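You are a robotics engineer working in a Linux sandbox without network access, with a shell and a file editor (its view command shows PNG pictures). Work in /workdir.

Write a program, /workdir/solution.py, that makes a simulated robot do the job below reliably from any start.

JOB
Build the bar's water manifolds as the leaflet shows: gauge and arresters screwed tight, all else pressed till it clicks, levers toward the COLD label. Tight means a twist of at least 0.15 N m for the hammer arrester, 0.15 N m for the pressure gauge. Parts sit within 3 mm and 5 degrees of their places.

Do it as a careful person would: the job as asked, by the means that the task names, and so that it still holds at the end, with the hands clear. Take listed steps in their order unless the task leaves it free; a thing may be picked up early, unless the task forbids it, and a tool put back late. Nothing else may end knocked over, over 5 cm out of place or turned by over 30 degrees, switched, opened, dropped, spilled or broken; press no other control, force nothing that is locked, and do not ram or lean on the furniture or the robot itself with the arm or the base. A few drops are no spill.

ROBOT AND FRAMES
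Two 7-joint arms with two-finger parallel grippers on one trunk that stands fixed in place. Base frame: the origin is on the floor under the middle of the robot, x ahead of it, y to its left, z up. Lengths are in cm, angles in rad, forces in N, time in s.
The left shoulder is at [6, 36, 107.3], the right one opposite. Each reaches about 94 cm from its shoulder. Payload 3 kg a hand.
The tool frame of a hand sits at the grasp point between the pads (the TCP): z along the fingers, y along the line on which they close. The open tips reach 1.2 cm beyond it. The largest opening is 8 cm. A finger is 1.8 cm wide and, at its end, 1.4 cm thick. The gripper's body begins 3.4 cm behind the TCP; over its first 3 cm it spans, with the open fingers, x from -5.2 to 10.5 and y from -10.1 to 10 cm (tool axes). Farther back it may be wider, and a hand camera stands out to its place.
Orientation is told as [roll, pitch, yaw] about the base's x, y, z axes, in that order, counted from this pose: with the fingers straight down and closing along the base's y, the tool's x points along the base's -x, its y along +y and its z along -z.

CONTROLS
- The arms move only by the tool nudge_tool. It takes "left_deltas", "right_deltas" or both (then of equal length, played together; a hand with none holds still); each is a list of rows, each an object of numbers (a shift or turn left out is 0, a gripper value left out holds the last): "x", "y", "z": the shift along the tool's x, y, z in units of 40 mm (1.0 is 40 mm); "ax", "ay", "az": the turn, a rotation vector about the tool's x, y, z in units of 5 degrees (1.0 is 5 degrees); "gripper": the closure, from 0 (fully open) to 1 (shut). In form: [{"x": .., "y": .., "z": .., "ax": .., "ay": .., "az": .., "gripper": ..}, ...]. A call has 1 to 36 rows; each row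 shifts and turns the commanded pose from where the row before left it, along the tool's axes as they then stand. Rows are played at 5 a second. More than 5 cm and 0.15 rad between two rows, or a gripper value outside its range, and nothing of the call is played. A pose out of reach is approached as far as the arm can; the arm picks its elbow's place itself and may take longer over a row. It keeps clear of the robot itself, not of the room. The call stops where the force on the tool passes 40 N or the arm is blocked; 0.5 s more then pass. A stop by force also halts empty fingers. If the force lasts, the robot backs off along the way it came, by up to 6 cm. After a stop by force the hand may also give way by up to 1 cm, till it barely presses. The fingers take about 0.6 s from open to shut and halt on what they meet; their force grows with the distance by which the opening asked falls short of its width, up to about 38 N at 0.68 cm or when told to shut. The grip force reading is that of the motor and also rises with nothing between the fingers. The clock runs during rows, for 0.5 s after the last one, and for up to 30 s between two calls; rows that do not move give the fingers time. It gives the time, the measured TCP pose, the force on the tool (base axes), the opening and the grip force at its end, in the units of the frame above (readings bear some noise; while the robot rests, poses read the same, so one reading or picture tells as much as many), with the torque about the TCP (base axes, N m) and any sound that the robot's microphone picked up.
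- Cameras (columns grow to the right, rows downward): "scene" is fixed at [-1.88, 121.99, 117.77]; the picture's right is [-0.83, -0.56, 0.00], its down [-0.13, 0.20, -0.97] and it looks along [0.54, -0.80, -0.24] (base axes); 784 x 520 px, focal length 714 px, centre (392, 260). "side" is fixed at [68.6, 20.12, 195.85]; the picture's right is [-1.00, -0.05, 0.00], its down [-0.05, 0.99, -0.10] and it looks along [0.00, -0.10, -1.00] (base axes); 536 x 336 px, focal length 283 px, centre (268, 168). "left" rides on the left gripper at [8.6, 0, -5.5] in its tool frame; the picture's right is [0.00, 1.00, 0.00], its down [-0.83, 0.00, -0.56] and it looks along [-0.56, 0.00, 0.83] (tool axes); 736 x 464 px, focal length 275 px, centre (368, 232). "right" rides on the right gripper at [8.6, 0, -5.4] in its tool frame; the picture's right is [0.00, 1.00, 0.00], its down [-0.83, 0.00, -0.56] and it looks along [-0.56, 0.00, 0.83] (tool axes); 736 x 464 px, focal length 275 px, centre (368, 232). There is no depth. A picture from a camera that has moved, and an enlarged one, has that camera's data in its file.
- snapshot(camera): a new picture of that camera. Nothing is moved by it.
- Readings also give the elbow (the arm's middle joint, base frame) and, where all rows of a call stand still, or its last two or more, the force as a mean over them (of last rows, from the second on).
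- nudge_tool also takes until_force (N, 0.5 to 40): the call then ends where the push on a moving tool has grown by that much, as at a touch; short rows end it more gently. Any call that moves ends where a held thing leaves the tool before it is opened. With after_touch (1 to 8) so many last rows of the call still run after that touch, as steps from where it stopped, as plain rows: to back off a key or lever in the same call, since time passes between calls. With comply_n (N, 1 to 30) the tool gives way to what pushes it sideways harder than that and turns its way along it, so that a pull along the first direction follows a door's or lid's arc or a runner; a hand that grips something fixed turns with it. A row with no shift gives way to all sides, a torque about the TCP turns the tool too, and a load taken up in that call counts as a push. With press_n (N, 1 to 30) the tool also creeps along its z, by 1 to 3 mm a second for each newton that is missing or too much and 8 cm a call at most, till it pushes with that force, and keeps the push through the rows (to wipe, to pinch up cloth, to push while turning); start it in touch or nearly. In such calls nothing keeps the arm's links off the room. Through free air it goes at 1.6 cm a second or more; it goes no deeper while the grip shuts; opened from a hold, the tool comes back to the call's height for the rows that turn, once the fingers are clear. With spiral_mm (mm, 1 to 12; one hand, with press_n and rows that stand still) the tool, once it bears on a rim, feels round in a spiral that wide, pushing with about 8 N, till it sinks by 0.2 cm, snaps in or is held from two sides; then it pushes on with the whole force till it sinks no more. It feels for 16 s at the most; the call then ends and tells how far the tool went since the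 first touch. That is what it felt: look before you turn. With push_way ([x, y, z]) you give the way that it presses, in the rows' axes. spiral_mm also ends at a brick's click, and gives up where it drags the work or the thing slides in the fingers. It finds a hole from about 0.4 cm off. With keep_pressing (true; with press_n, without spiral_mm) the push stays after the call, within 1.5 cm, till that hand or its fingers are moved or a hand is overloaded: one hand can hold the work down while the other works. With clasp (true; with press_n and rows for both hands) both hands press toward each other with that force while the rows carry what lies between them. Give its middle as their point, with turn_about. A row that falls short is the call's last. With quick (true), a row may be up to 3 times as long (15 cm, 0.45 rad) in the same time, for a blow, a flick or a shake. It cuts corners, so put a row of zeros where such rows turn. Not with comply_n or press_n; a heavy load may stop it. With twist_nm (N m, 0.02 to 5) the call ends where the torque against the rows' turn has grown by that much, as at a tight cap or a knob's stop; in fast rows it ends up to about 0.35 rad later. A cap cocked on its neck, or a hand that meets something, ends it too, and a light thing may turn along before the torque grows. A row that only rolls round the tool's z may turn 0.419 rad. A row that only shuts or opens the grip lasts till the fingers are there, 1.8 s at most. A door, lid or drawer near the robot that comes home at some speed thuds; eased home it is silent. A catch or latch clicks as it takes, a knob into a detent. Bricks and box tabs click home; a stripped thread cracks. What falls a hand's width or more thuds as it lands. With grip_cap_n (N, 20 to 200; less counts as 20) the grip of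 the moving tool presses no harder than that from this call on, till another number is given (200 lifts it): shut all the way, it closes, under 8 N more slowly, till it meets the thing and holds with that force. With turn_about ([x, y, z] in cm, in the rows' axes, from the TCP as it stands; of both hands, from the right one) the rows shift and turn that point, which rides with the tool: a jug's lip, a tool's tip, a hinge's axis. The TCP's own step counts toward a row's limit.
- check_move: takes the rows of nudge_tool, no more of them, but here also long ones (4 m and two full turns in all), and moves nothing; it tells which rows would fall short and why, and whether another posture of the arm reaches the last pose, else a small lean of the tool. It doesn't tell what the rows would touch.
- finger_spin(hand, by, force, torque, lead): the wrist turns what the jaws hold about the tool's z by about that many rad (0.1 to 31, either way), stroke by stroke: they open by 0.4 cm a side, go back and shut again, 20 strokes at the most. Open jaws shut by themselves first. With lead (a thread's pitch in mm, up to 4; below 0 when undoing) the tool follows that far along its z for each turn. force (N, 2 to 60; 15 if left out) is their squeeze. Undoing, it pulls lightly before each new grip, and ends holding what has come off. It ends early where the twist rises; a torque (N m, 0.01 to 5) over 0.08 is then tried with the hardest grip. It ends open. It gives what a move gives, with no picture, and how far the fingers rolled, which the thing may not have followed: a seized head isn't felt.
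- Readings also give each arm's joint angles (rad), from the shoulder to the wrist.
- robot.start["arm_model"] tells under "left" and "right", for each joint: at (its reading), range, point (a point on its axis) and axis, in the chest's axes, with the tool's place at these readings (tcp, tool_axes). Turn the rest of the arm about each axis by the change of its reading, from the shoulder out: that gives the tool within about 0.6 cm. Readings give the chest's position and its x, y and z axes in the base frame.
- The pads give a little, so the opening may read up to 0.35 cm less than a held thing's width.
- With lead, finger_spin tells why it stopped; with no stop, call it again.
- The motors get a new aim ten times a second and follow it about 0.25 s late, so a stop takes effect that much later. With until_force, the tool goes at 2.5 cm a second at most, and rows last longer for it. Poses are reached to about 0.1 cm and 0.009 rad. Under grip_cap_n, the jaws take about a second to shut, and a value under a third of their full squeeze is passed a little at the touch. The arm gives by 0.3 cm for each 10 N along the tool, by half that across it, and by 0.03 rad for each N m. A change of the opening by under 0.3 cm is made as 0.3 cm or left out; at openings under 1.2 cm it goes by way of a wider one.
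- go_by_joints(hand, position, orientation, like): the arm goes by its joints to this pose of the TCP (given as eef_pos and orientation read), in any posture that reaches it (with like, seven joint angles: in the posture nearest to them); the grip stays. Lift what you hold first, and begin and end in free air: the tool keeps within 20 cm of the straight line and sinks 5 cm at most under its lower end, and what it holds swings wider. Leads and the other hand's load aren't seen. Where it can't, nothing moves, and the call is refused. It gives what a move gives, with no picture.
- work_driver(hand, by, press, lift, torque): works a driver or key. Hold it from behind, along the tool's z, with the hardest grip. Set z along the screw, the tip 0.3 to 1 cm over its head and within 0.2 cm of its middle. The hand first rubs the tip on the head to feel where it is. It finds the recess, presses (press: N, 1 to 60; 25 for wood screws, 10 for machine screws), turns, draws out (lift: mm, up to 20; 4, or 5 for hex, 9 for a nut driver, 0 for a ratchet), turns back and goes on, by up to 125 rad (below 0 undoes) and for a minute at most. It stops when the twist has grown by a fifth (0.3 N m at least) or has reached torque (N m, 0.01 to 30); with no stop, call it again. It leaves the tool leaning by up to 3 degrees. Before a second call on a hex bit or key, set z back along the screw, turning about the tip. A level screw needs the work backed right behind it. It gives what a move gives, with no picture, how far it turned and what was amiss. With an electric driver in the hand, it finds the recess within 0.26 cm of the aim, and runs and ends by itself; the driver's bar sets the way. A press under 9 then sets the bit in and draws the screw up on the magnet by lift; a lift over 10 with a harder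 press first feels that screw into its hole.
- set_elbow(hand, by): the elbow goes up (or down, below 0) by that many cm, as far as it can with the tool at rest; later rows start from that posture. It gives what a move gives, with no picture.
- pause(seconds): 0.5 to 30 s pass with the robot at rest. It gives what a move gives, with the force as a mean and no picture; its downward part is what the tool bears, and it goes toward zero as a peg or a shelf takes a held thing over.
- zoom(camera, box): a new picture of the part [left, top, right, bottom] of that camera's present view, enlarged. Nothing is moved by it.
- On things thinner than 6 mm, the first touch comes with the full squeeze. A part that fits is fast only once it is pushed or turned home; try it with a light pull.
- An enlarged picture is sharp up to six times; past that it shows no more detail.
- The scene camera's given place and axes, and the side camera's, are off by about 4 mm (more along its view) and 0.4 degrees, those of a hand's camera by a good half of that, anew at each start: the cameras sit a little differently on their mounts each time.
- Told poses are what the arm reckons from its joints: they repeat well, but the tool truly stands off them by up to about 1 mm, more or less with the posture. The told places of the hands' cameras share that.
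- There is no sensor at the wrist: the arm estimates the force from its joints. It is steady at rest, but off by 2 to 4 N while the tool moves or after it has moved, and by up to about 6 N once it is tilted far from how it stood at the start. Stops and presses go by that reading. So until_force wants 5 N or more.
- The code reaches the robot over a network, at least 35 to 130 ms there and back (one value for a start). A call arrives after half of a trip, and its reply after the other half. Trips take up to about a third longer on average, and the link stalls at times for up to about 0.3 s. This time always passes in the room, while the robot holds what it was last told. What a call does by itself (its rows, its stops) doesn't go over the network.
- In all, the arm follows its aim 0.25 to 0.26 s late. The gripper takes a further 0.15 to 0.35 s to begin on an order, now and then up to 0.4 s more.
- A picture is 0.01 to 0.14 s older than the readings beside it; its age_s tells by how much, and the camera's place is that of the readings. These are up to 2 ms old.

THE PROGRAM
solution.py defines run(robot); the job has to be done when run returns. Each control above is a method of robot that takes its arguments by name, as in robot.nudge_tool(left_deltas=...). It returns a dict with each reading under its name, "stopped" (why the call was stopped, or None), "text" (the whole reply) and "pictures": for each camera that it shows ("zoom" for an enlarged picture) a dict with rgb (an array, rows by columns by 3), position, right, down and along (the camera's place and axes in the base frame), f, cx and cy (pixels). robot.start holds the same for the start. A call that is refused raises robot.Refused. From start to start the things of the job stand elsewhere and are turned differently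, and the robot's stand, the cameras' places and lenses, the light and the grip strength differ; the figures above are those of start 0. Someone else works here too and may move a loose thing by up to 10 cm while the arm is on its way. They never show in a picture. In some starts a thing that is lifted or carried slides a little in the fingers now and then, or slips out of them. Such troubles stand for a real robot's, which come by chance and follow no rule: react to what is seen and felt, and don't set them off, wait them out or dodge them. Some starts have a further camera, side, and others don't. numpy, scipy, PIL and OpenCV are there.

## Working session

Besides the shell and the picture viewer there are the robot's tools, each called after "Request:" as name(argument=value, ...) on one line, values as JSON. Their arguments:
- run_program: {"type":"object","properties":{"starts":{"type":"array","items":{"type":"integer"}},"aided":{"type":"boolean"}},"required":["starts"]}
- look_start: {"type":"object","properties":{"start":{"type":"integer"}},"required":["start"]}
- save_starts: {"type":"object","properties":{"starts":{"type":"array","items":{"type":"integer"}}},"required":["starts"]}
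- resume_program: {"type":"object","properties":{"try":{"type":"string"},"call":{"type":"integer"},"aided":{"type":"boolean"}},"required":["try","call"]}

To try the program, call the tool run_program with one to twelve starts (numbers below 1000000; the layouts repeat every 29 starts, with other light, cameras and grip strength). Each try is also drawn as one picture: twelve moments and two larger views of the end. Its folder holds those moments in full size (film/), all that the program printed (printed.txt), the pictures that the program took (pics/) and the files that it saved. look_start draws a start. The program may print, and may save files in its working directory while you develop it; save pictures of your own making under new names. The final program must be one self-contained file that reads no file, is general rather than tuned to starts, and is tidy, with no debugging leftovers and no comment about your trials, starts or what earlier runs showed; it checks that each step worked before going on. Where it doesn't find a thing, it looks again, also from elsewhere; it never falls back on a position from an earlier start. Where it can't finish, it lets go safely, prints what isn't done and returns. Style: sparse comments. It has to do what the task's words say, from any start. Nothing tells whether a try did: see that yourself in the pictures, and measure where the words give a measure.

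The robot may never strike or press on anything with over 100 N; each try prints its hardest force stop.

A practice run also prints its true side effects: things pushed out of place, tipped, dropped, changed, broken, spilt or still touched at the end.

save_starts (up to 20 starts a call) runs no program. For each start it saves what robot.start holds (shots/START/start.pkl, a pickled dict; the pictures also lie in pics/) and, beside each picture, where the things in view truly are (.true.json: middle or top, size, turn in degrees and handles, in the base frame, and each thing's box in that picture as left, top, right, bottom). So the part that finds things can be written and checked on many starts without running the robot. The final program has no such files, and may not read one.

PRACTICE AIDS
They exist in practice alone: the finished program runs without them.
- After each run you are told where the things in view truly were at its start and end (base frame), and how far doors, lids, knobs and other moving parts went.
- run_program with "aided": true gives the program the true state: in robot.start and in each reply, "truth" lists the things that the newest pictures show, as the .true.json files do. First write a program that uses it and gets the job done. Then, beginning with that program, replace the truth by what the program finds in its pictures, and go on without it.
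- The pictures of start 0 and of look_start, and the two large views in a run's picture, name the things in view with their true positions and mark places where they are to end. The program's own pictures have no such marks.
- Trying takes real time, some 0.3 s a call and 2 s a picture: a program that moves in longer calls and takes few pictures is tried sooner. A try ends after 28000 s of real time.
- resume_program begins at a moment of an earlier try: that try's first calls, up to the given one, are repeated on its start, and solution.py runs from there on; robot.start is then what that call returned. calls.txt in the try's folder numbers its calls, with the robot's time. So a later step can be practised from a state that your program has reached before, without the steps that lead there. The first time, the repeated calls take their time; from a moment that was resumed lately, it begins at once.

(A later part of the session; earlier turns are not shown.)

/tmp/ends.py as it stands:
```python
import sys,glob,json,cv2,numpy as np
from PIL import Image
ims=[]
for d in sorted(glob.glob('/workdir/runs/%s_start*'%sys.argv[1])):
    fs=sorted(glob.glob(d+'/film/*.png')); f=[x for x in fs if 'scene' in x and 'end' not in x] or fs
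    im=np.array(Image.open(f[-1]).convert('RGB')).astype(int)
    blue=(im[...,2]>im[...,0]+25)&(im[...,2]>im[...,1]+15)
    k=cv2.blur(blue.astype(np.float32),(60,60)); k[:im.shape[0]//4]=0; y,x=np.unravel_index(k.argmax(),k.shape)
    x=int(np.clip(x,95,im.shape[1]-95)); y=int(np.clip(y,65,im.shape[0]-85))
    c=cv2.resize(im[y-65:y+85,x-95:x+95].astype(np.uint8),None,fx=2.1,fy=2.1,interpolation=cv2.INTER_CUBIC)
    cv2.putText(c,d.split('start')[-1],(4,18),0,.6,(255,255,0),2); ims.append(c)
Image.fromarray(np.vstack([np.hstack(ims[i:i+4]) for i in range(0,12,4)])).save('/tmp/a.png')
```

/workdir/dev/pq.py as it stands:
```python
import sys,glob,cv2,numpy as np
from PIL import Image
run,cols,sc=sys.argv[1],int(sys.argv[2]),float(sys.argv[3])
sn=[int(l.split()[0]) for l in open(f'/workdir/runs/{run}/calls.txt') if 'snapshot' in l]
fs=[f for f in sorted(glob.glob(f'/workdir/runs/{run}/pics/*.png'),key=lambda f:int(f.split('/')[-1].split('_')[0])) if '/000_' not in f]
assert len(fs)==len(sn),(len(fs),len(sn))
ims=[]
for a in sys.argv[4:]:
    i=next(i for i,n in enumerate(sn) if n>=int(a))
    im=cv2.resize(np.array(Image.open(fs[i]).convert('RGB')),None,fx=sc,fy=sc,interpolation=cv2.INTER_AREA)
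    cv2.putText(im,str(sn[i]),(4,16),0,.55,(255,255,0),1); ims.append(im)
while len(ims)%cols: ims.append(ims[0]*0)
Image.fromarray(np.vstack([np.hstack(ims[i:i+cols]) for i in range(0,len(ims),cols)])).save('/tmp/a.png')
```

Request:
run_program(starts=[1065,1041,1042,1043,1044,1045,1046,1047,1048,1049,1050,1051])

```text
start 1065: the program ran to its end; ended at 1663 s after 772 calls; force stops 0; side effects: none; picture: runs/064_start1065/film.png
truly, at the start (base frame, cm): manifold board middle [71.6, 10.1, 75.3], turned -89.0 degrees; hot manifold middle [85.8, 13.4, 75.8], turned 91.0 degrees; hot valve middle [57.8, 32.4, 75.1], turned -99.0 degrees; pipe stub middle [80.5, -18.2, 79.0], turned -88.0 degrees; hot valve middle [63.1, 40.5, 75.2], turned -160.0 degrees; pipe stub middle [74.7, -24.4, 79.0], turned -88.0 degrees; hot valve middle [68.9, 53.9, 75.1], turned 171.0 degrees; pipe stub middle [80.9, -30.2, 79.0], turned -88.0 degrees; hammer arrester middle [62.7, -11.9, 75.3], turned 10.0 degrees; cold manifold middle [54.4, 7.9, 77.3], turned 101.0 degrees; cold valve middle [87.2, 44.7, 75.1], turned 79.0 degrees; pipe stub middle [74.5, -18.4, 79.0], turned -88.0 degrees; cold valve middle [68.6, 39.4, 75.2], turned -28.0 degrees; pipe stub middle [80.7, -24.2, 79.0], turned -88.0 degrees; cold valve middle [60.4, 50.4, 75.1], turned -54.0 degrees; pipe stub middle [74.9, -30.4, 79.0], turned -88.0 degrees
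truly, at the end (base frame, cm): manifold board middle [58.0, 8.0, 75.3], turned -91.0 degrees; hot manifold middle [61.9, 4.7, 79.1], turned -91.0 degrees; hot valve middle [61.4, 13.4, 83.4], turned -88.0 degrees; pipe stub middle [62.0, 7.9, 88.6], turned -91.0 degrees; hot valve middle [61.3, 2.4, 83.4], turned -89.0 degrees; pipe stub middle [62.1, 13.4, 88.6], turned -91.0 degrees; hot valve middle [61.4, 7.9, 83.4], turned -90.0 degrees; pipe stub middle [61.9, 2.4, 88.6], turned -91.0 degrees; hammer arrester middle [53.8, -4.2, 84.5], turned -72.0 degrees; cold manifold middle [54.0, 8.0, 79.1], turned -91.0 degrees; cold valve middle [53.4, 13.5, 83.4], turned -89.0 degrees; pipe stub middle [91.0, 2.0, 74.9], turned 1.0 degrees; cold valve middle [53.4, 8.0, 83.4], turned -90.0 degrees; pipe stub middle [54.0, 13.5, 88.6], turned -91.0 degrees; cold valve middle [53.3, 2.5, 83.4], turned -90.0 degrees; pipe stub middle [54.0, 8.0, 88.6], turned -75.0 degrees
the hot manifold does not sit in the left hand as it should
the hot manifold does not sit in the left hand as it should
the hot manifold does not sit in the left hand as it should
the hot manifold does not sit in the left hand as it should
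the cold manifold has to go the other way round
the hot manifold slipped out of the left hand
the hot manifold slipped out of the left hand
the hot manifold slipped out of the left hand
the gauge is not where it was
the cold valve slipped out of the left hand
the cold stub slipped out of the right hand
no way to go on with cold stub or hot stub
no way to go on with cold stub or hot stub
no way to go on with cold stub or hot stub
Not done: 1 x cold stub not fitted

start 1041: the program ran to its end; ended at 1499 s after 700 calls; force stops 0; side effects: none; picture: runs/064_start1041/film.png
truly, at the start (base frame, cm): manifold board middle [74.8, 14.8, 75.3], turned -96.0 degrees; hot manifold middle [89.5, 44.3, 75.8], turned -6.0 degrees; hot valve middle [76.0, 56.8, 75.1], turned 6.0 degrees; pipe stub middle [74.0, -9.8, 79.0], turned -79.0 degrees; hot valve middle [59.5, 47.6, 75.1], turned -64.0 degrees; pipe stub middle [69.2, -16.8, 79.0], turned -79.0 degrees; hot valve middle [65.2, 62.2, 75.1], turned -108.0 degrees; pipe stub middle [76.3, -21.6, 79.0], turned -79.0 degrees; hammer arrester middle [57.1, -21.1, 75.3], turned -156.0 degrees; cold manifold middle [54.4, 25.2, 77.3], turned 74.0 degrees; cold valve middle [66.4, 55.2, 75.1], turned -93.0 degrees; pipe stub middle [68.1, -10.9, 79.0], turned -79.0 degrees; cold valve middle [57.8, 57.1, 75.1], turned 3.0 degrees; pipe stub middle [75.1, -15.7, 79.0], turned -79.0 degrees; cold valve middle [67.1, 38.1, 75.1], turned -76.0 degrees; pipe stub middle [70.4, -22.7, 79.0], turned -79.0 degrees
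truly, at the end (base frame, cm): manifold board middle [55.3, 10.9, 75.3], turned -104.0 degrees; hot manifold middle [58.5, 6.8, 79.1], turned -104.0 degrees; hot valve middle [58.6, 10.1, 83.4], turned -104.0 degrees; pipe stub middle [60.5, 15.3, 88.6], turned -58.0 degrees; hot valve middle [57.3, 4.7, 83.4], turned -103.0 degrees; pipe stub middle [59.2, 9.9, 88.6], turned -74.0 degrees; hot valve middle [59.9, 15.4, 83.4], turned -102.0 degrees; pipe stub middle [58.0, 4.6, 88.6], turned -74.0 degrees; hammer arrester middle [56.4, -1.9, 84.5], turned 62.0 degrees; cold manifold middle [51.5, 11.8, 79.1], turned -104.0 degrees; cold valve middle [52.2, 17.3, 83.4], turned -105.0 degrees; pipe stub middle [52.8, 17.2, 88.6], turned -74.0 degrees; cold valve middle [49.5, 6.6, 83.4], turned -103.0 degrees; pipe stub middle [51.4, 11.8, 88.6], turned -73.0 degrees; cold valve middle [50.8, 12.0, 83.4], turned -103.0 degrees; pipe stub middle [50.1, 6.5, 88.6], turned -74.0 degrees
the cold manifold has to go the other way round
Both manifolds are built.

start 1042: the program ran to its end; ended at 1448 s after 673 calls; force stops 0; side effects: none; picture: runs/064_start1042/film.png
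truly, at the start (base frame, cm): manifold board middle [70.0, -5.0, 75.3], turned -90.0 degrees; hot manifold middle [85.4, 28.3, 75.8], turned -15.0 degrees; hot valve middle [48.6, 8.0, 75.1], turned 80.0 degrees; pipe stub middle [77.2, -34.8, 79.0], turned -85.0 degrees; hot valve middle [55.4, 29.3, 75.1], turned 168.0 degrees; pipe stub middle [71.8, -41.4, 79.0], turned -85.0 degrees; hot valve middle [69.8, 27.5, 75.1], turned -6.0 degrees; pipe stub middle [78.3, -46.8, 79.0], turned -85.0 degrees; hammer arrester middle [54.4, -17.8, 75.3], turned 169.0 degrees; cold manifold middle [56.1, 3.4, 77.3], turned 92.0 degrees; cold valve middle [84.0, 5.2, 75.1], turned -89.0 degrees; pipe stub middle [71.2, -35.4, 79.0], turned -85.0 degrees; cold valve middle [71.5, 40.4, 75.1], turned -18.0 degrees; pipe stub middle [77.8, -40.8, 79.0], turned -85.0 degrees; cold valve middle [65.1, 18.6, 75.1], turned 5.0 degrees; pipe stub middle [72.3, -47.3, 79.0], turned -85.0 degrees
truly, at the end (base frame, cm): manifold board middle [69.7, -5.0, 75.3], turned -91.0 degrees; hot manifold middle [73.6, -8.3, 79.1], turned -91.0 degrees; hot valve middle [73.0, -5.1, 83.4], turned -91.0 degrees; pipe stub middle [73.7, 0.4, 88.6], turned -91.0 degrees; hot valve middle [73.1, 0.4, 83.4], turned -91.0 degrees; pipe stub middle [73.7, -5.1, 88.6], turned -60.0 degrees; hot valve middle [73.0, -10.6, 83.4], turned -91.0 degrees; pipe stub middle [73.6, -10.6, 88.6], turned -91.0 degrees; hammer arrester middle [65.5, -17.1, 84.5], turned -163.0 degrees; cold manifold middle [65.7, -4.9, 79.1], turned -91.0 degrees; cold valve middle [65.0, -10.4, 83.4], turned -91.0 degrees; pipe stub middle [65.8, 0.6, 88.6], turned -91.0 degrees; cold valve middle [65.2, 0.6, 83.4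], turned -91.0 degrees; pipe stub middle [65.7, -4.9, 88.6], turned -76.0 degrees; cold valve middle [65.1, -4.9, 83.4], turned -88.0 degrees; pipe stub middle [65.6, -10.4, 88.6], turned -76.0 degrees
the cold manifold slipped out of the left hand
the cold manifold has to go the other way round
the hot manifold has been moved
the arrester slipped out of the right hand
Both manifolds are built.

start 1043: the program ran to its end; ended at 1322 s after 591 calls; force stops 1, the hardest at 40 N; side effects: none; picture: runs/064_start1043/film.png
truly, at the start (base frame, cm): manifold board middle [75.9, 2.8, 75.3], turned -87.0 degrees; hot manifold middle [68.5, 47.5, 75.8], turned 115.0 degrees; hot valve middle [52.4, 29.5, 75.1], turned 20.0 degrees; pipe stub middle [77.1, -21.9, 79.0], turned -90.0 degrees; hot valve middle [61.7, 29.1, 75.1], turned -107.0 degrees; pipe stub middle [71.1, -27.9, 79.0], turned -90.0 degrees; hot valve middle [76.5, 29.5, 75.1], turned 79.0 degrees; pipe stub middle [77.1, -33.9, 79.0], turned -90.0 degrees; hammer arrester middle [68.7, -43.2, 75.3], turned 147.0 degrees; cold manifold middle [50.9, 1.6, 77.3], turned -91.0 degrees; cold valve middle [59.3, 19.0, 75.1], turned -143.0 degrees; pipe stub middle [71.1, -21.9, 79.0], turned -90.0 degrees; cold valve middle [61.5, 10.5, 75.1], turned -63.0 degrees; pipe stub middle [77.1, -27.9, 79.0], turned -90.0 degrees; cold valve middle [54.8, 53.5, 75.1], turned -69.0 degrees; pipe stub middle [71.1, -33.9, 79.0], turned -90.0 degrees
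truly, at the end (base frame, cm): manifold board middle [60.4, 4.7, 75.3], turned -88.0 degrees; hot manifold middle [64.5, 1.6, 79.1], turned -88.0 degrees; hot valve middle [64.0, -0.7, 83.4], turned -85.0 degrees; pipe stub middle [64.2, 10.4, 88.6], turned -87.0 degrees; hot valve middle [63.8, 4.8, 83.4], turned -88.0 degrees; pipe stub middle [64.4, 4.9, 88.6], turned -88.0 degrees; hot valve middle [63.5, 10.4, 83.4], turned -89.0 degrees; pipe stub middle [64.6, -0.6, 88.6], turned -88.0 degrees; hammer arrester middle [56.9, -7.7, 84.5], turned -19.0 degrees; cold manifold middle [56.4, 4.5, 79.1], turned -88.0 degrees; cold valve middle [56.0, -1.0, 83.4], turned -87.0 degrees; pipe stub middle [56.2, 10.0, 88.6], turned -87.0 degrees; cold valve middle [55.8, 4.5, 83.4], turned -88.0 degrees; pipe stub middle [56.4, 4.5, 88.6], turned -88.0 degrees; cold valve middle [55.6, 10.0, 83.4], turned -88.0 degrees; pipe stub middle [56.6, -0.9, 88.6], turned -87.0 degrees
Both manifolds are built.

start 1044: the program ran to its end; ended at 1489 s after 665 calls; force stops 0; side effects: none; picture: runs/064_start1044/film.png
truly, at the start (base frame, cm): manifold board middle [78.4, 3.1, 75.3], turned -87.0 degrees; hot manifold middle [94.2, 37.9, 75.8], turned -3.0 degrees; hot valve middle [60.2, 33.0, 75.1], turned -156.0 degrees; pipe stub middle [80.7, -24.0, 79.0], turned -115.0 degrees; hot valve middle [71.8, 28.6, 75.1], turned 70.0 degrees; pipe stub middle [72.7, -26.8, 79.0], turned -115.0 degrees; hot valve middle [80.0, 29.0, 75.1], turned -178.0 degrees; pipe stub middle [75.6, -34.8, 79.0], turned -115.0 degrees; hammer arrester middle [62.7, -17.4, 75.3], turned -77.0 degrees; cold manifold middle [61.9, 9.1, 77.3], turned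 97.0 degrees; cold valve middle [79.7, 60.0, 75.1], turned -48.0 degrees; pipe stub middle [75.3, -21.4, 79.0], turned -115.0 degrees; cold valve middle [65.3, 43.4, 75.1], turned -98.0 degrees; pipe stub middle [78.1, -29.4, 79.0], turned -115.0 degrees; cold valve middle [90.1, 50.1, 75.1], turned 59.0 degrees; pipe stub middle [70.1, -32.2, 79.0], turned -115.0 degrees
truly, at the end (base frame, cm): manifold board middle [63.1, 1.3, 75.3], turned -88.0 degrees; hot manifold middle [67.2, -1.8, 79.1], turned -87.0 degrees; hot valve middle [66.7, -4.1, 83.4], turned -87.0 degrees; pipe stub middle [67.1, 1.4, 88.6], turned -117.0 degrees; hot valve middle [66.2, 6.9, 83.4], turned -90.0 degrees; pipe stub middle [66.8, 6.9, 88.6], turned -118.0 degrees; hot valve middle [66.5, 1.4, 83.4], turned -87.0 degrees; pipe stub middle [67.4, -4.0, 88.6], turned -118.0 degrees; hammer arrester middle [67.6, -10.7, 84.5], turned 83.0 degrees; cold manifold middle [59.1, 1.1, 79.1], turned -87.0 degrees; cold valve middle [58.7, -4.4, 83.4], turned -88.0 degrees; pipe stub middle [58.8, 6.6, 88.6], turned -118.0 degrees; cold valve middle [58.5, 1.1, 83.4], turned -88.0 degrees; pipe stub middle [59.1, 1.1, 88.6], turned -117.0 degrees; cold valve middle [58.2, 6.6, 83.4], turned -88.0 degrees; pipe stub middle [59.3, -4.4, 88.6], turned -118.0 degrees
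the cold manifold has to go the other way round
the fingers did not get down beside the cold valve
Both manifolds are built.

start 1045: the program ran to its end; ended at 1258 s after 562 calls; force stops 0; side effects: none; picture: runs/064_start1045/film.png
truly, at the start (base frame, cm): manifold board middle [68.2, 12.7, 75.3], turned -92.0 degrees; hot manifold middle [82.4, 44.5, 75.8], turned -3.0 degrees; hot valve middle [66.0, 46.0, 75.1], turned -22.0 degrees; pipe stub middle [84.6, -13.7, 79.0], turned -98.0 degrees; hot valve middle [47.2, 12.9, 75.1], turned 110.0 degrees; pipe stub middle [77.9, -18.9, 79.0], turned -98.0 degrees; hot valve middle [74.3, 58.0, 75.1], turned -9.0 degrees; pipe stub middle [83.0, -25.6, 79.0], turned -98.0 degrees; hammer arrester middle [68.8, -12.8, 75.3], turned 135.0 degrees; cold manifold middle [54.7, 13.7, 77.3], turned -91.0 degrees; cold valve middle [54.8, 35.7, 75.1], turned -19.0 degrees; pipe stub middle [78.7, -13.0, 79.0], turned -98.0 degrees; cold valve middle [83.0, 30.3, 75.1], turned -50.0 degrees; pipe stub middle [83.8, -19.7, 79.0], turned -98.0 degrees; cold valve middle [61.7, 56.6, 75.1], turned 0.0 degrees; pipe stub middle [77.1, -24.8, 79.0], turned -98.0 degrees
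truly, at the end (base frame, cm): manifold board middle [54.4, 12.8, 75.3], turned -90.0 degrees; hot manifold middle [58.4, 9.6, 79.1], turned -90.0 degrees; hot valve middle [57.7, 18.3, 83.4], turned -89.0 degrees; pipe stub middle [58.5, 7.4, 88.6], turned -90.0 degrees; hot valve middle [57.8, 7.3, 83.4], turned -88.0 degrees; pipe stub middle [58.3, 18.3, 88.6], turned -89.0 degrees; hot valve middle [57.8, 12.8, 83.4], turned -89.0 degrees; pipe stub middle [58.4, 12.9, 88.6], turned -90.0 degrees; hammer arrester middle [58.5, 0.6, 84.5], turned -88.0 degrees; cold manifold middle [50.4, 12.8, 79.1], turned -90.0 degrees; cold valve middle [49.7, 12.8, 83.4], turned -91.0 degrees; pipe stub middle [50.3, 18.3, 88.6], turned -104.0 degrees; cold valve middle [49.7, 18.3, 83.4], turned -89.0 degrees; pipe stub middle [50.4, 7.3, 88.6], turned -89.0 degrees; cold valve middle [49.8, 7.2, 83.4], turned -88.0 degrees; pipe stub middle [50.4, 12.8, 88.6], turned -105.0 degrees
Both manifolds are built.

start 1046: the program ran to its end; ended at 1320 s after 575 calls; force stops 0; side effects: none; picture: runs/064_start1046/film.png
truly, at the start (base frame, cm): manifold board middle [67.7, -6.0, 75.3], turned -85.0 degrees; hot manifold middle [78.3, 35.0, 75.8], turned -129.0 degrees; hot valve middle [62.0, 19.1, 75.1], turned 62.0 degrees; pipe stub middle [72.1, -34.1, 79.0], turned -85.0 degrees; hot valve middle [84.3, 1.3, 75.1], turned -130.0 degrees; pipe stub middle [66.7, -40.7, 79.0], turned -85.0 degrees; hot valve middle [48.0, 19.7, 75.1], turned -168.0 degrees; pipe stub middle [73.2, -46.1, 79.0], turned -85.0 degrees; hammer arrester middle [50.1, -25.7, 75.3], turned -29.0 degrees; cold manifold middle [49.4, -5.4, 77.3], turned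 -92.0 degrees; cold valve middle [72.7, 19.8, 75.1], turned -90.0 degrees; pipe stub middle [66.1, -34.7, 79.0], turned -85.0 degrees; cold valve middle [52.9, 29.5, 75.1], turned -32.0 degrees; pipe stub middle [72.7, -40.1, 79.0], turned -85.0 degrees; cold valve middle [56.7, 37.6, 75.1], turned -76.0 degrees; pipe stub middle [67.2, -46.6, 79.0], turned -85.0 degrees
truly, at the end (base frame, cm): manifold board middle [67.8, -6.1, 75.3], turned -86.0 degrees; hot manifold middle [72.0, -9.1, 79.1], turned -86.0 degrees; hot valve middle [71.1, -5.9, 83.4], turned -86.0 degrees; pipe stub middle [71.4, -0.3, 88.6], turned -86.0 degrees; hot valve middle [70.8, -0.4, 83.4], turned -86.0 degrees; pipe stub middle [71.8, -5.8, 88.6], turned -87.0 degrees; hot valve middle [71.5, -11.4, 83.4], turned -84.0 degrees; pipe stub middle [72.1, -11.3, 88.6], turned -86.0 degrees; hammer arrester middle [72.6, -18.0, 84.5], turned -53.0 degrees; cold manifold middle [63.8, -6.4, 79.1], turned -86.0 degrees; cold valve middle [62.8, -0.9, 83.4], turned -85.0 degrees; pipe stub middle [63.4, -0.9, 88.6], turned -86.0 degrees; cold valve middle [63.2, -6.4, 83.4], turned -84.0 degrees; pipe stub middle [63.8, -6.4, 88.6], turned -86.0 degrees; cold valve middle [63.5, -11.9, 83.4], turned -85.0 degrees; pipe stub middle [64.2, -11.8, 88.6], turned -86.0 degrees
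Both manifolds are built.

start 1047: the program ran to its end; ended at 1606 s after 806 calls; force stops 0; side effects: none; picture: runs/064_start1047/film.png
truly, at the start (base frame, cm): manifold board middle [70.5, -5.7, 75.3], turned -88.0 degrees; hot manifold middle [86.0, 33.5, 75.8], turned -54.0 degrees; hot valve middle [85.8, -7.3, 75.1], turned 20.0 degrees; pipe stub middle [82.5, -33.4, 79.0], turned -70.0 degrees; hot valve middle [49.5, -6.6, 75.1], turned -41.0 degrees; pipe stub middle [78.9, -41.1, 79.0], turned -70.0 degrees; hot valve middle [61.4, 26.3, 75.1], turned 27.0 degrees; pipe stub middle [86.5, -44.7, 79.0], turned -70.0 degrees; hammer arrester middle [64.4, -34.3, 75.3], turned -50.0 degrees; cold manifold middle [56.3, -6.5, 77.3], turned -89.0 degrees; cold valve middle [50.9, 24.7, 75.1], turned 160.0 degrees; pipe stub middle [76.8, -35.4, 79.0], turned -70.0 degrees; cold valve middle [60.5, 17.5, 75.1], turned 81.0 degrees; pipe stub middle [84.5, -39.0, 79.0], turned -70.0 degrees; cold valve middle [53.6, 37.8, 75.1], turned 78.0 degrees; pipe stub middle [80.9, -46.7, 79.0], turned -70.0 degrees
truly, at the end (base frame, cm): manifold board middle [70.3, -5.5, 75.3], turned -88.0 degrees; hot manifold middle [74.4, -8.6, 79.1], turned -89.0 degrees; hot valve middle [73.7, -5.4, 83.4], turned -88.0 degrees; pipe stub middle [74.2, 0.1, 88.6], turned -74.0 degrees; hot valve middle [73.5, 0.1, 83.4], turned -88.0 degrees; pipe stub middle [74.3, -5.4, 88.6], turned -59.0 degrees; hot valve middle [73.8, -10.9, 83.4], turned -89.0 degrees; pipe stub middle [74.5, -11.0, 88.6], turned -74.0 degrees; hammer arrester middle [66.6, -17.8, 84.5], turned -91.0 degrees; cold manifold middle [66.3, -5.6, 79.1], turned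 -89.0 degrees; cold valve middle [65.7, -5.7, 83.4], turned -87.0 degrees; pipe stub middle [66.2, -0.1, 88.6], turned -74.0 degrees; cold valve middle [65.8, -11.1, 83.4], turned -88.0 degrees; pipe stub middle [66.4, -11.1, 88.6], turned -74.0 degrees; cold valve middle [65.5, -0.1, 83.4], turned -89.0 degrees; pipe stub middle [66.3, -5.6, 88.6], turned -73.0 degrees
the hot stub does not enter its seat
Both manifolds are built.

start 1048: the program ran to its end; ended at 1405 s after 630 calls; force stops 0; side effects: none; picture: runs/064_start1048/film.png
truly, at the start (base frame, cm): manifold board middle [69.8, 4.3, 75.3], turned -90.0 degrees; hot manifold middle [82.0, 44.4, 75.8], turned 92.0 degrees; hot valve middle [57.8, 28.0, 75.1], turned 50.0 degrees; pipe stub middle [81.7, -25.3, 79.0], turned -116.0 degrees; hot valve middle [66.4, 48.0, 75.1], turned 67.0 degrees; pipe stub middle [73.7, -28.1, 79.0], turned -116.0 degrees; hot valve middle [72.7, 37.0, 75.1], turned -97.0 degrees; pipe stub middle [76.5, -36.1, 79.0], turned -116.0 degrees; hammer arrester middle [50.0, -14.5, 75.3], turned -115.0 degrees; cold manifold middle [51.7, 7.5, 77.3], turned -100.0 degrees; cold valve middle [76.9, 28.2, 75.1], turned 83.0 degrees; pipe stub middle [76.3, -22.7, 79.0], turned -116.0 degrees; cold valve middle [52.0, 44.1, 75.1], turned 26.0 degrees; pipe stub middle [79.1, -30.7, 79.0], turned -116.0 degrees; cold valve middle [52.5, 35.8, 75.1], turned 75.0 degrees; pipe stub middle [71.1, -33.5, 79.0], turned -116.0 degrees
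truly, at the end (base frame, cm): manifold board middle [62.0, 0.9, 75.3], turned -84.0 degrees; hot manifold middle [66.4, -1.9, 79.1], turned -84.0 degrees; hot valve middle [66.0, -4.2, 83.4], turned -83.0 degrees; pipe stub middle [66.0, 1.4, 88.6], turned -114.0 degrees; hot valve middle [64.8, 6.8, 83.4], turned -84.0 degrees; pipe stub middle [65.4, 6.8, 88.6], turned -99.0 degrees; hot valve middle [65.4, 1.3, 83.4], turned -84.0 degrees; pipe stub middle [66.6, -4.1, 88.6], turned -114.0 degrees; hammer arrester middle [67.3, -10.8, 84.5], turned -83.0 degrees; cold manifold middle [58.1, 0.5, 79.1], turned -84.0 degrees; cold valve middle [56.8, 5.9, 83.4], turned -84.0 degrees; pipe stub middle [57.5, 6.0, 88.6], turned -113.0 degrees; cold valve middle [57.4, 0.4, 83.4], turned -84.0 degrees; pipe stub middle [58.7, -5.0, 88.6], turned -114.0 degrees; cold valve middle [58.0, -5.0, 83.4], turned -84.0 degrees; pipe stub middle [58.1, 0.5, 88.6], turned -113.0 degrees
the cold manifold has been moved
Both manifolds are built.

start 1049: the program ran to its end; ended at 1270 s after 562 calls; force stops 0; side effects: none; picture: runs/064_start1049/film.png
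truly, at the start (base frame, cm): manifold board middle [73.6, 9.8, 75.3], turned -85.0 degrees; hot manifold middle [89.5, 47.1, 75.8], turned -14.0 degrees; hot valve middle [61.9, 36.9, 75.1], turned 121.0 degrees; pipe stub middle [79.3, -15.8, 79.0], turned -77.0 degrees; hot valve middle [91.9, 30.2, 75.1], turned -137.0 degrees; pipe stub middle [74.8, -23.0, 79.0], turned -77.0 degrees; hot valve middle [70.4, 44.3, 75.1], turned 82.0 degrees; pipe stub middle [82.0, -27.5, 79.0], turned -77.0 degrees; hammer arrester middle [64.5, -33.8, 75.3], turned -136.0 degrees; cold manifold middle [58.3, 6.8, 77.3], turned -96.0 degrees; cold valve middle [50.6, 27.7, 75.1], turned 64.0 degrees; pipe stub middle [73.5, -17.2, 79.0], turned -77.0 degrees; cold valve middle [61.8, 44.7, 75.1], turned -53.0 degrees; pipe stub middle [80.7, -21.7, 79.0], turned -77.0 degrees; cold valve middle [56.3, 59.9, 75.1], turned -114.0 degrees; pipe stub middle [76.2, -28.9, 79.0], turned -77.0 degrees
truly, at the end (base frame, cm): manifold board middle [56.0, 9.2, 75.3], turned -94.0 degrees; hot manifold middle [59.8, 5.7, 79.1], turned -94.0 degrees; hot valve middle [59.4, 9.0, 83.4], turned -93.0 degrees; pipe stub middle [60.4, 14.5, 88.6], turned -79.0 degrees; hot valve middle [59.7, 14.5, 83.4], turned -95.0 degrees; pipe stub middle [60.0, 9.0, 88.6], turned -79.0 degrees; hot valve middle [59.1, 3.5, 83.4], turned -94.0 degrees; pipe stub middle [59.7, 3.5, 88.6], turned -79.0 degrees; hammer arrester middle [51.2, -2.7, 84.5], turned -79.0 degrees; cold manifold middle [52.1, 9.5, 79.1], turned -94.0 degrees; cold valve middle [51.1, 4.1, 83.4], turned -95.0 degrees; pipe stub middle [52.4, 15.0, 88.6], turned -64.0 degrees; cold valve middle [51.8, 15.0, 83.4],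 turned -95.0 degrees; pipe stub middle [52.1, 9.5, 88.6], turned -79.0 degrees; cold valve middle [51.4, 9.5, 83.4], turned -93.0 degrees; pipe stub middle [51.7, 4.0, 88.6], turned -78.0 degrees
Both manifolds are built.

start 1050: the program ran to its end; ended at 1418 s after 649 calls; force stops 0; side effects: none; picture: runs/064_start1050/film.png
truly, at the start (base frame, cm): manifold board middle [73.4, -6.1, 75.3], turned -91.0 degrees; hot manifold middle [68.4, 32.0, 75.8], turned -88.0 degrees; hot valve middle [47.8, 1.5, 75.1], turned -68.0 degrees; pipe stub middle [72.1, -31.2, 79.0], turned -91.0 degrees; hot valve middle [52.9, 13.0, 75.1], turned -13.0 degrees; pipe stub middle [66.0, -37.1, 79.0], turned -91.0 degrees; hot valve middle [53.4, 34.5, 75.1], turned 7.0 degrees; pipe stub middle [71.9, -43.2, 79.0], turned -91.0 degrees; hammer arrester middle [89.2, -35.4, 75.3], turned 1.0 degrees; cold manifold middle [59.5, -6.7, 77.3], turned 89.0 degrees; cold valve middle [51.7, 45.2, 75.1], turned 59.0 degrees; pipe stub middle [66.1, -31.1, 79.0], turned -91.0 degrees; cold valve middle [84.4, 28.0, 75.1], turned -93.0 degrees; pipe stub middle [72.0, -37.2, 79.0], turned -91.0 degrees; cold valve middle [53.8, 25.0, 75.1], turned 129.0 degrees; pipe stub middle [65.9, -43.1, 79.0], turned -91.0 degrees
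truly, at the end (base frame, cm): manifold board middle [67.7, -4.1, 75.3], turned -90.0 degrees; hot manifold middle [71.7, -7.3, 79.1], turned -90.0 degrees; hot valve middle [71.2, 1.4, 83.4], turned -89.0 degrees; pipe stub middle [71.8, 1.4, 88.6], turned -90.0 degrees; hot valve middle [71.1, -9.6, 83.4], turned -92.0 degrees; pipe stub middle [71.7, -4.1, 88.6], turned -91.0 degrees; hot valve middle [71.1, -4.1, 83.4], turned -90.0 degrees; pipe stub middle [71.7, -9.6, 88.6], turned -90.0 degrees; hammer arrester middle [63.7, -16.2, 84.5], turned -54.0 degrees; cold manifold middle [63.7, -4.0, 79.1], turned -90.0 degrees; cold valve middle [63.1, -9.5, 83.4], turned -90.0 degrees; pipe stub middle [63.8, 1.5, 88.6], turned -91.0 degrees; cold valve middle [63.2, 1.5, 83.4], turned -89.0 degrees; pipe stub middle [63.8, -4.0, 88.6], turned -90.0 degrees; cold valve middle [63.1, -4.0, 83.4], turned -90.0 degrees; pipe stub middle [63.7, -9.5, 88.6], turned -90.0 degrees
the cold manifold has to go the other way round
the hot manifold has been moved
the hot manifold has been moved
Both manifolds are built.

start 1051: the program ran to its end; ended at 1912 s after 901 calls; force stops 0; side effects: none; picture: runs/064_start1051/film.png
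truly, at the start (base frame, cm): manifold board middle [72.2, -3.7, 75.3], turned -90.0 degrees; hot manifold middle [83.5, 24.5, 75.8], turned 175.0 degrees; hot valve middle [64.5, 24.1, 75.1], turned 138.0 degrees; pipe stub middle [75.9, -29.6, 79.0], turned -80.0 degrees; hot valve middle [49.8, 23.5, 75.1], turned -74.0 degrees; pipe stub middle [71.1, -36.6, 79.0], turned -80.0 degrees; hot valve middle [50.1, 30.2, 75.1], turned -102.0 degrees; pipe stub middle [78.1, -41.4, 79.0], turned -80.0 degrees; hammer arrester middle [86.5, -26.1, 75.3], turned 103.0 degrees; cold manifold middle [54.8, -9.3, 77.3], turned 86.0 degrees; cold valve middle [53.5, 10.1, 75.1], turned 85.0 degrees; pipe stub middle [70.0, -30.7, 79.0], turned -80.0 degrees; cold valve middle [50.1, 43.4, 75.1], turned -59.0 degrees; pipe stub middle [77.0, -35.5, 79.0], turned -80.0 degrees; cold valve middle [61.5, 36.6, 75.1], turned 143.0 degrees; pipe stub middle [72.2, -42.5, 79.0], turned -80.0 degrees
truly, at the end (base frame, cm): manifold board middle [66.4, -3.8, 75.3], turned -89.0 degrees; hot manifold middle [70.4, -7.0, 79.1], turned -89.0 degrees; hot valve middle [69.8, -3.8, 83.4], turned -89.0 degrees; pipe stub middle [70.3, 1.7, 88.6], turned -75.0 degrees; hot valve middle [69.7, 1.7, 83.4], turned -90.0 degrees; pipe stub middle [70.4, -3.8, 88.6], turned -74.0 degrees; hot valve middle [69.8, -9.3, 83.4], turned -90.0 degrees; pipe stub middle [70.4, -9.3, 88.6], turned -75.0 degrees; hammer arrester middle [62.5, -16.1, 84.5], turned 99.0 degrees; cold manifold middle [62.4, -3.9, 79.1], turned -89.0 degrees; cold valve middle [61.7, 1.6, 83.4], turned -89.0 degrees; pipe stub middle [62.3, 1.6, 88.6], turned -74.0 degrees; cold valve middle [61.8, -3.9, 83.4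], turned -90.0 degrees; pipe stub middle [62.5, -9.3, 88.6], turned -74.0 degrees; cold valve middle [61.8, -9.4, 83.4], turned -89.0 degrees; pipe stub middle [62.4, -3.9, 88.6], turned -75.0 degrees
the arrester slipped out of the right hand
the cold manifold has to go the other way round
the hot manifold has been moved
the hot manifold slipped out of the left hand
the left hand did not get there
the left hand did not get there
the left hand did not get there
the left hand did not get there
the cold valve slipped out of the left hand
Both manifolds are built.
```

```bash
cd /workdir; cmp solution.py dev/solution_064.py && echo same; grep -n "open(\|pickle\|import " solution.py; python /tmp/ends.py 064
```

```text
same
6:from collections import namedtuple
7:from contextlib import suppress
8:from copy import copy
9:from functools import lru_cache
10:from itertools import islice, product
12:import cv2
13:import numpy as np
14:from scipy import ndimage
15:from scipy.spatial.transform import Rotation
```

View /tmp/a.png

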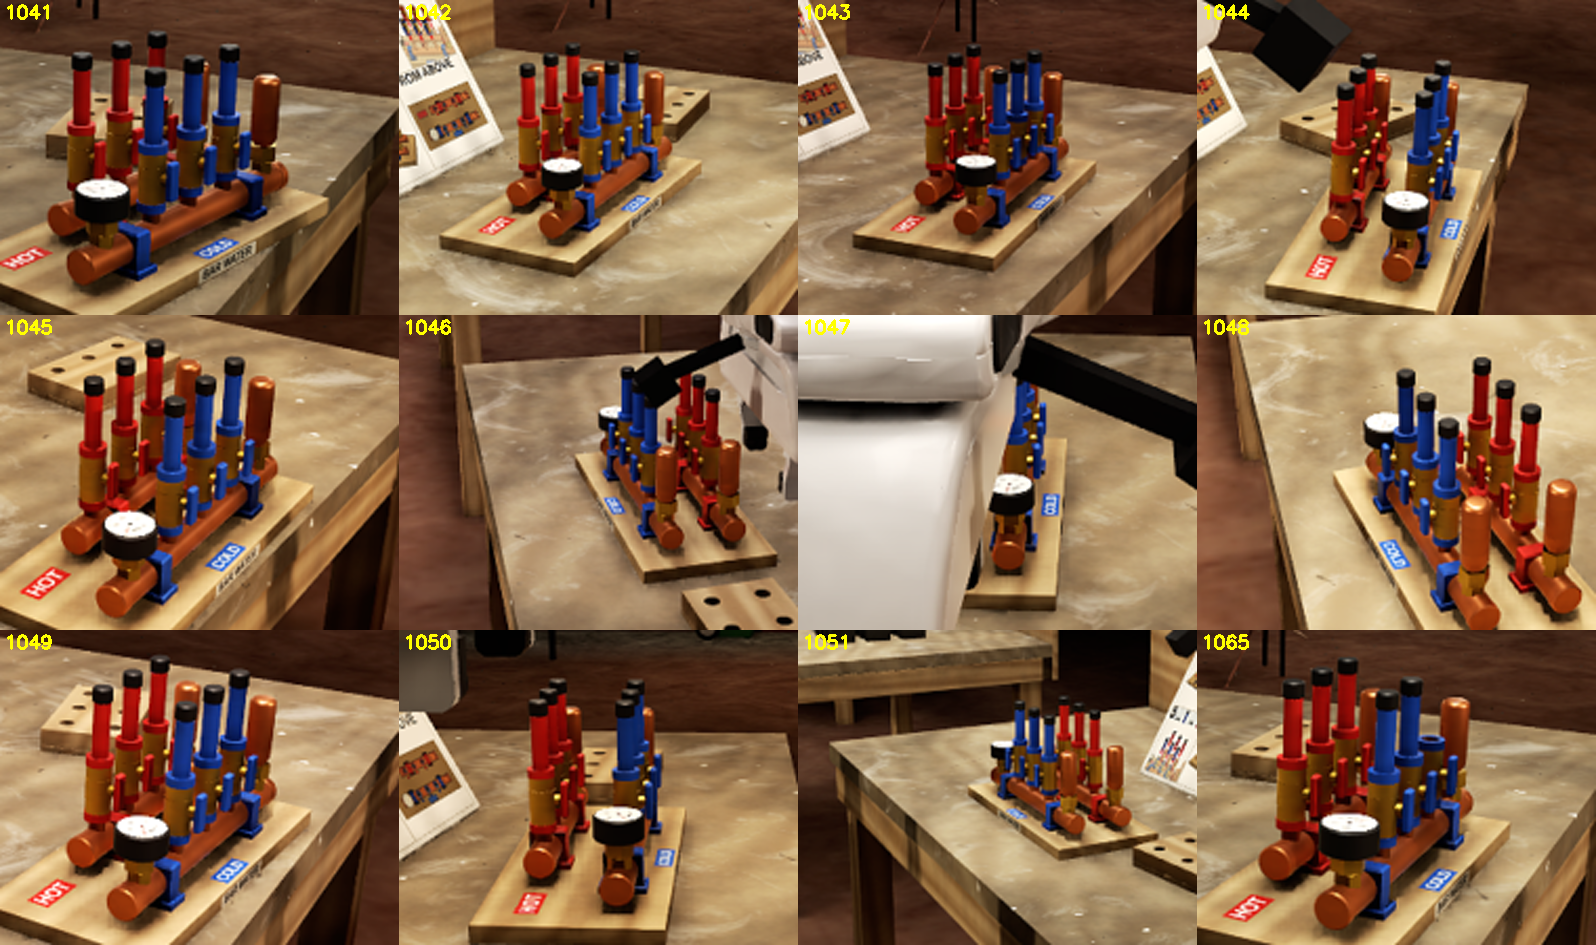

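View /workdir/runs/064_start1065/film.png

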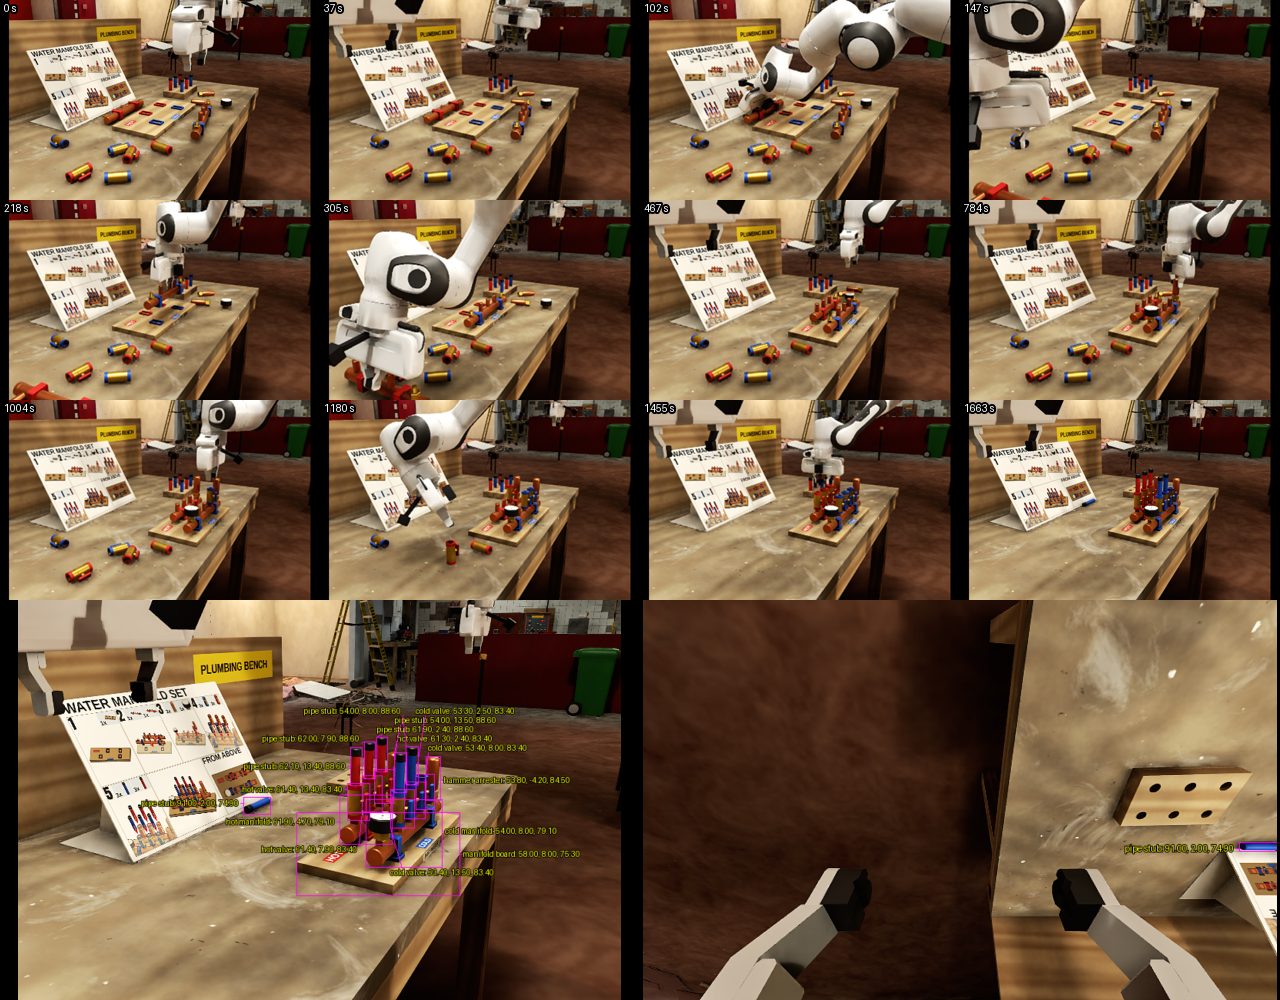

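```bash
cd /workdir; n=$(grep snapshot runs/064_start1047/calls.txt | tail -4 | awk '{print $1}' | tr '\n' ' '); python dev/pq.py 064_start1047 2 1 $n
```

```text
(no output)
```

View /tmp/a.png

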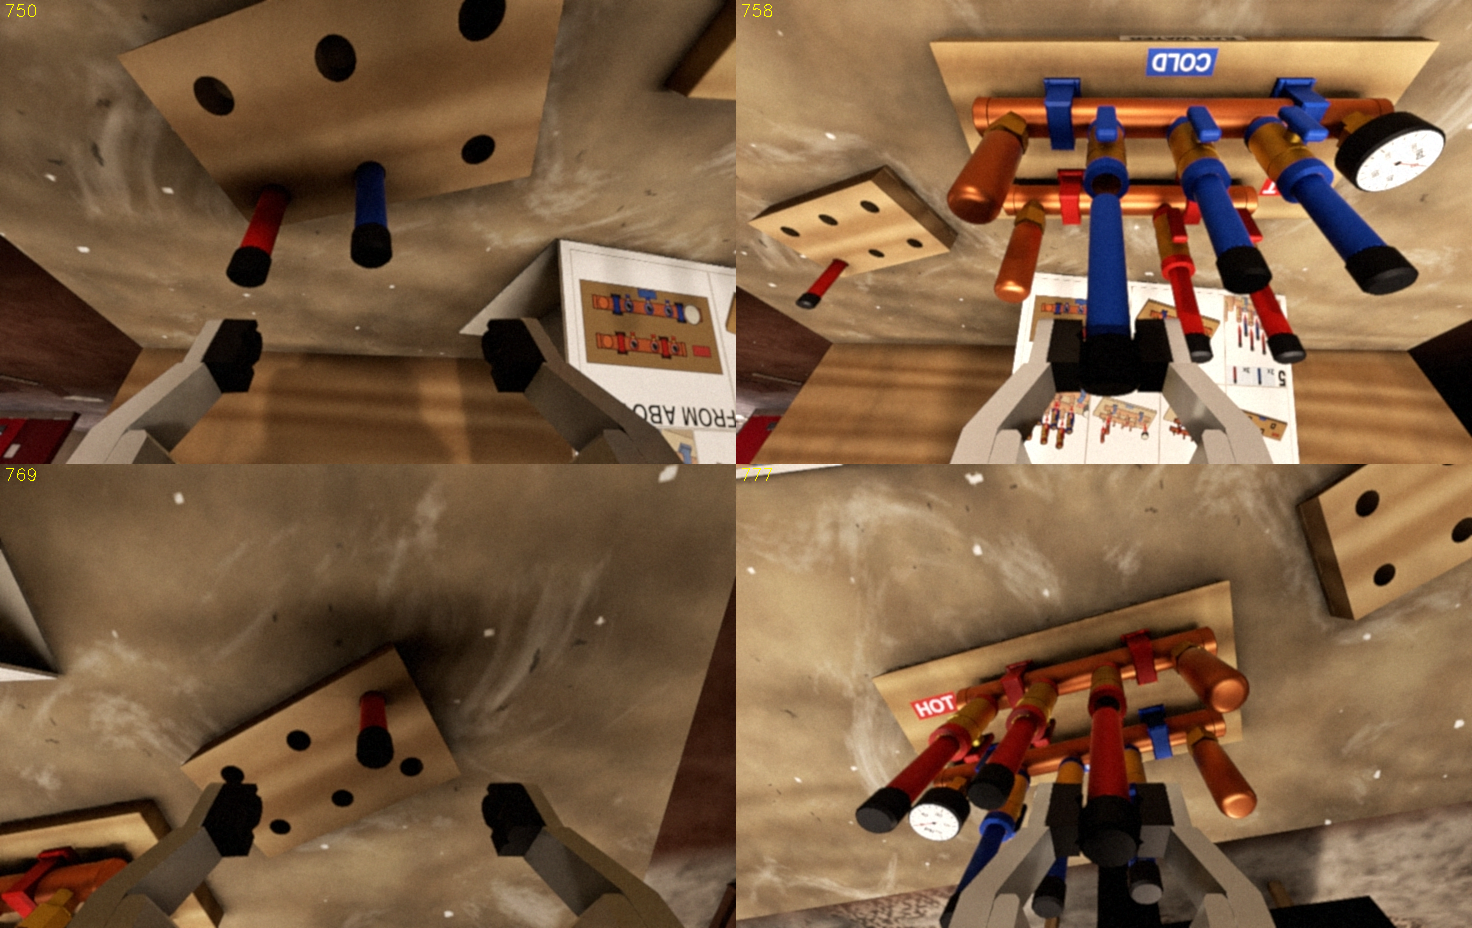

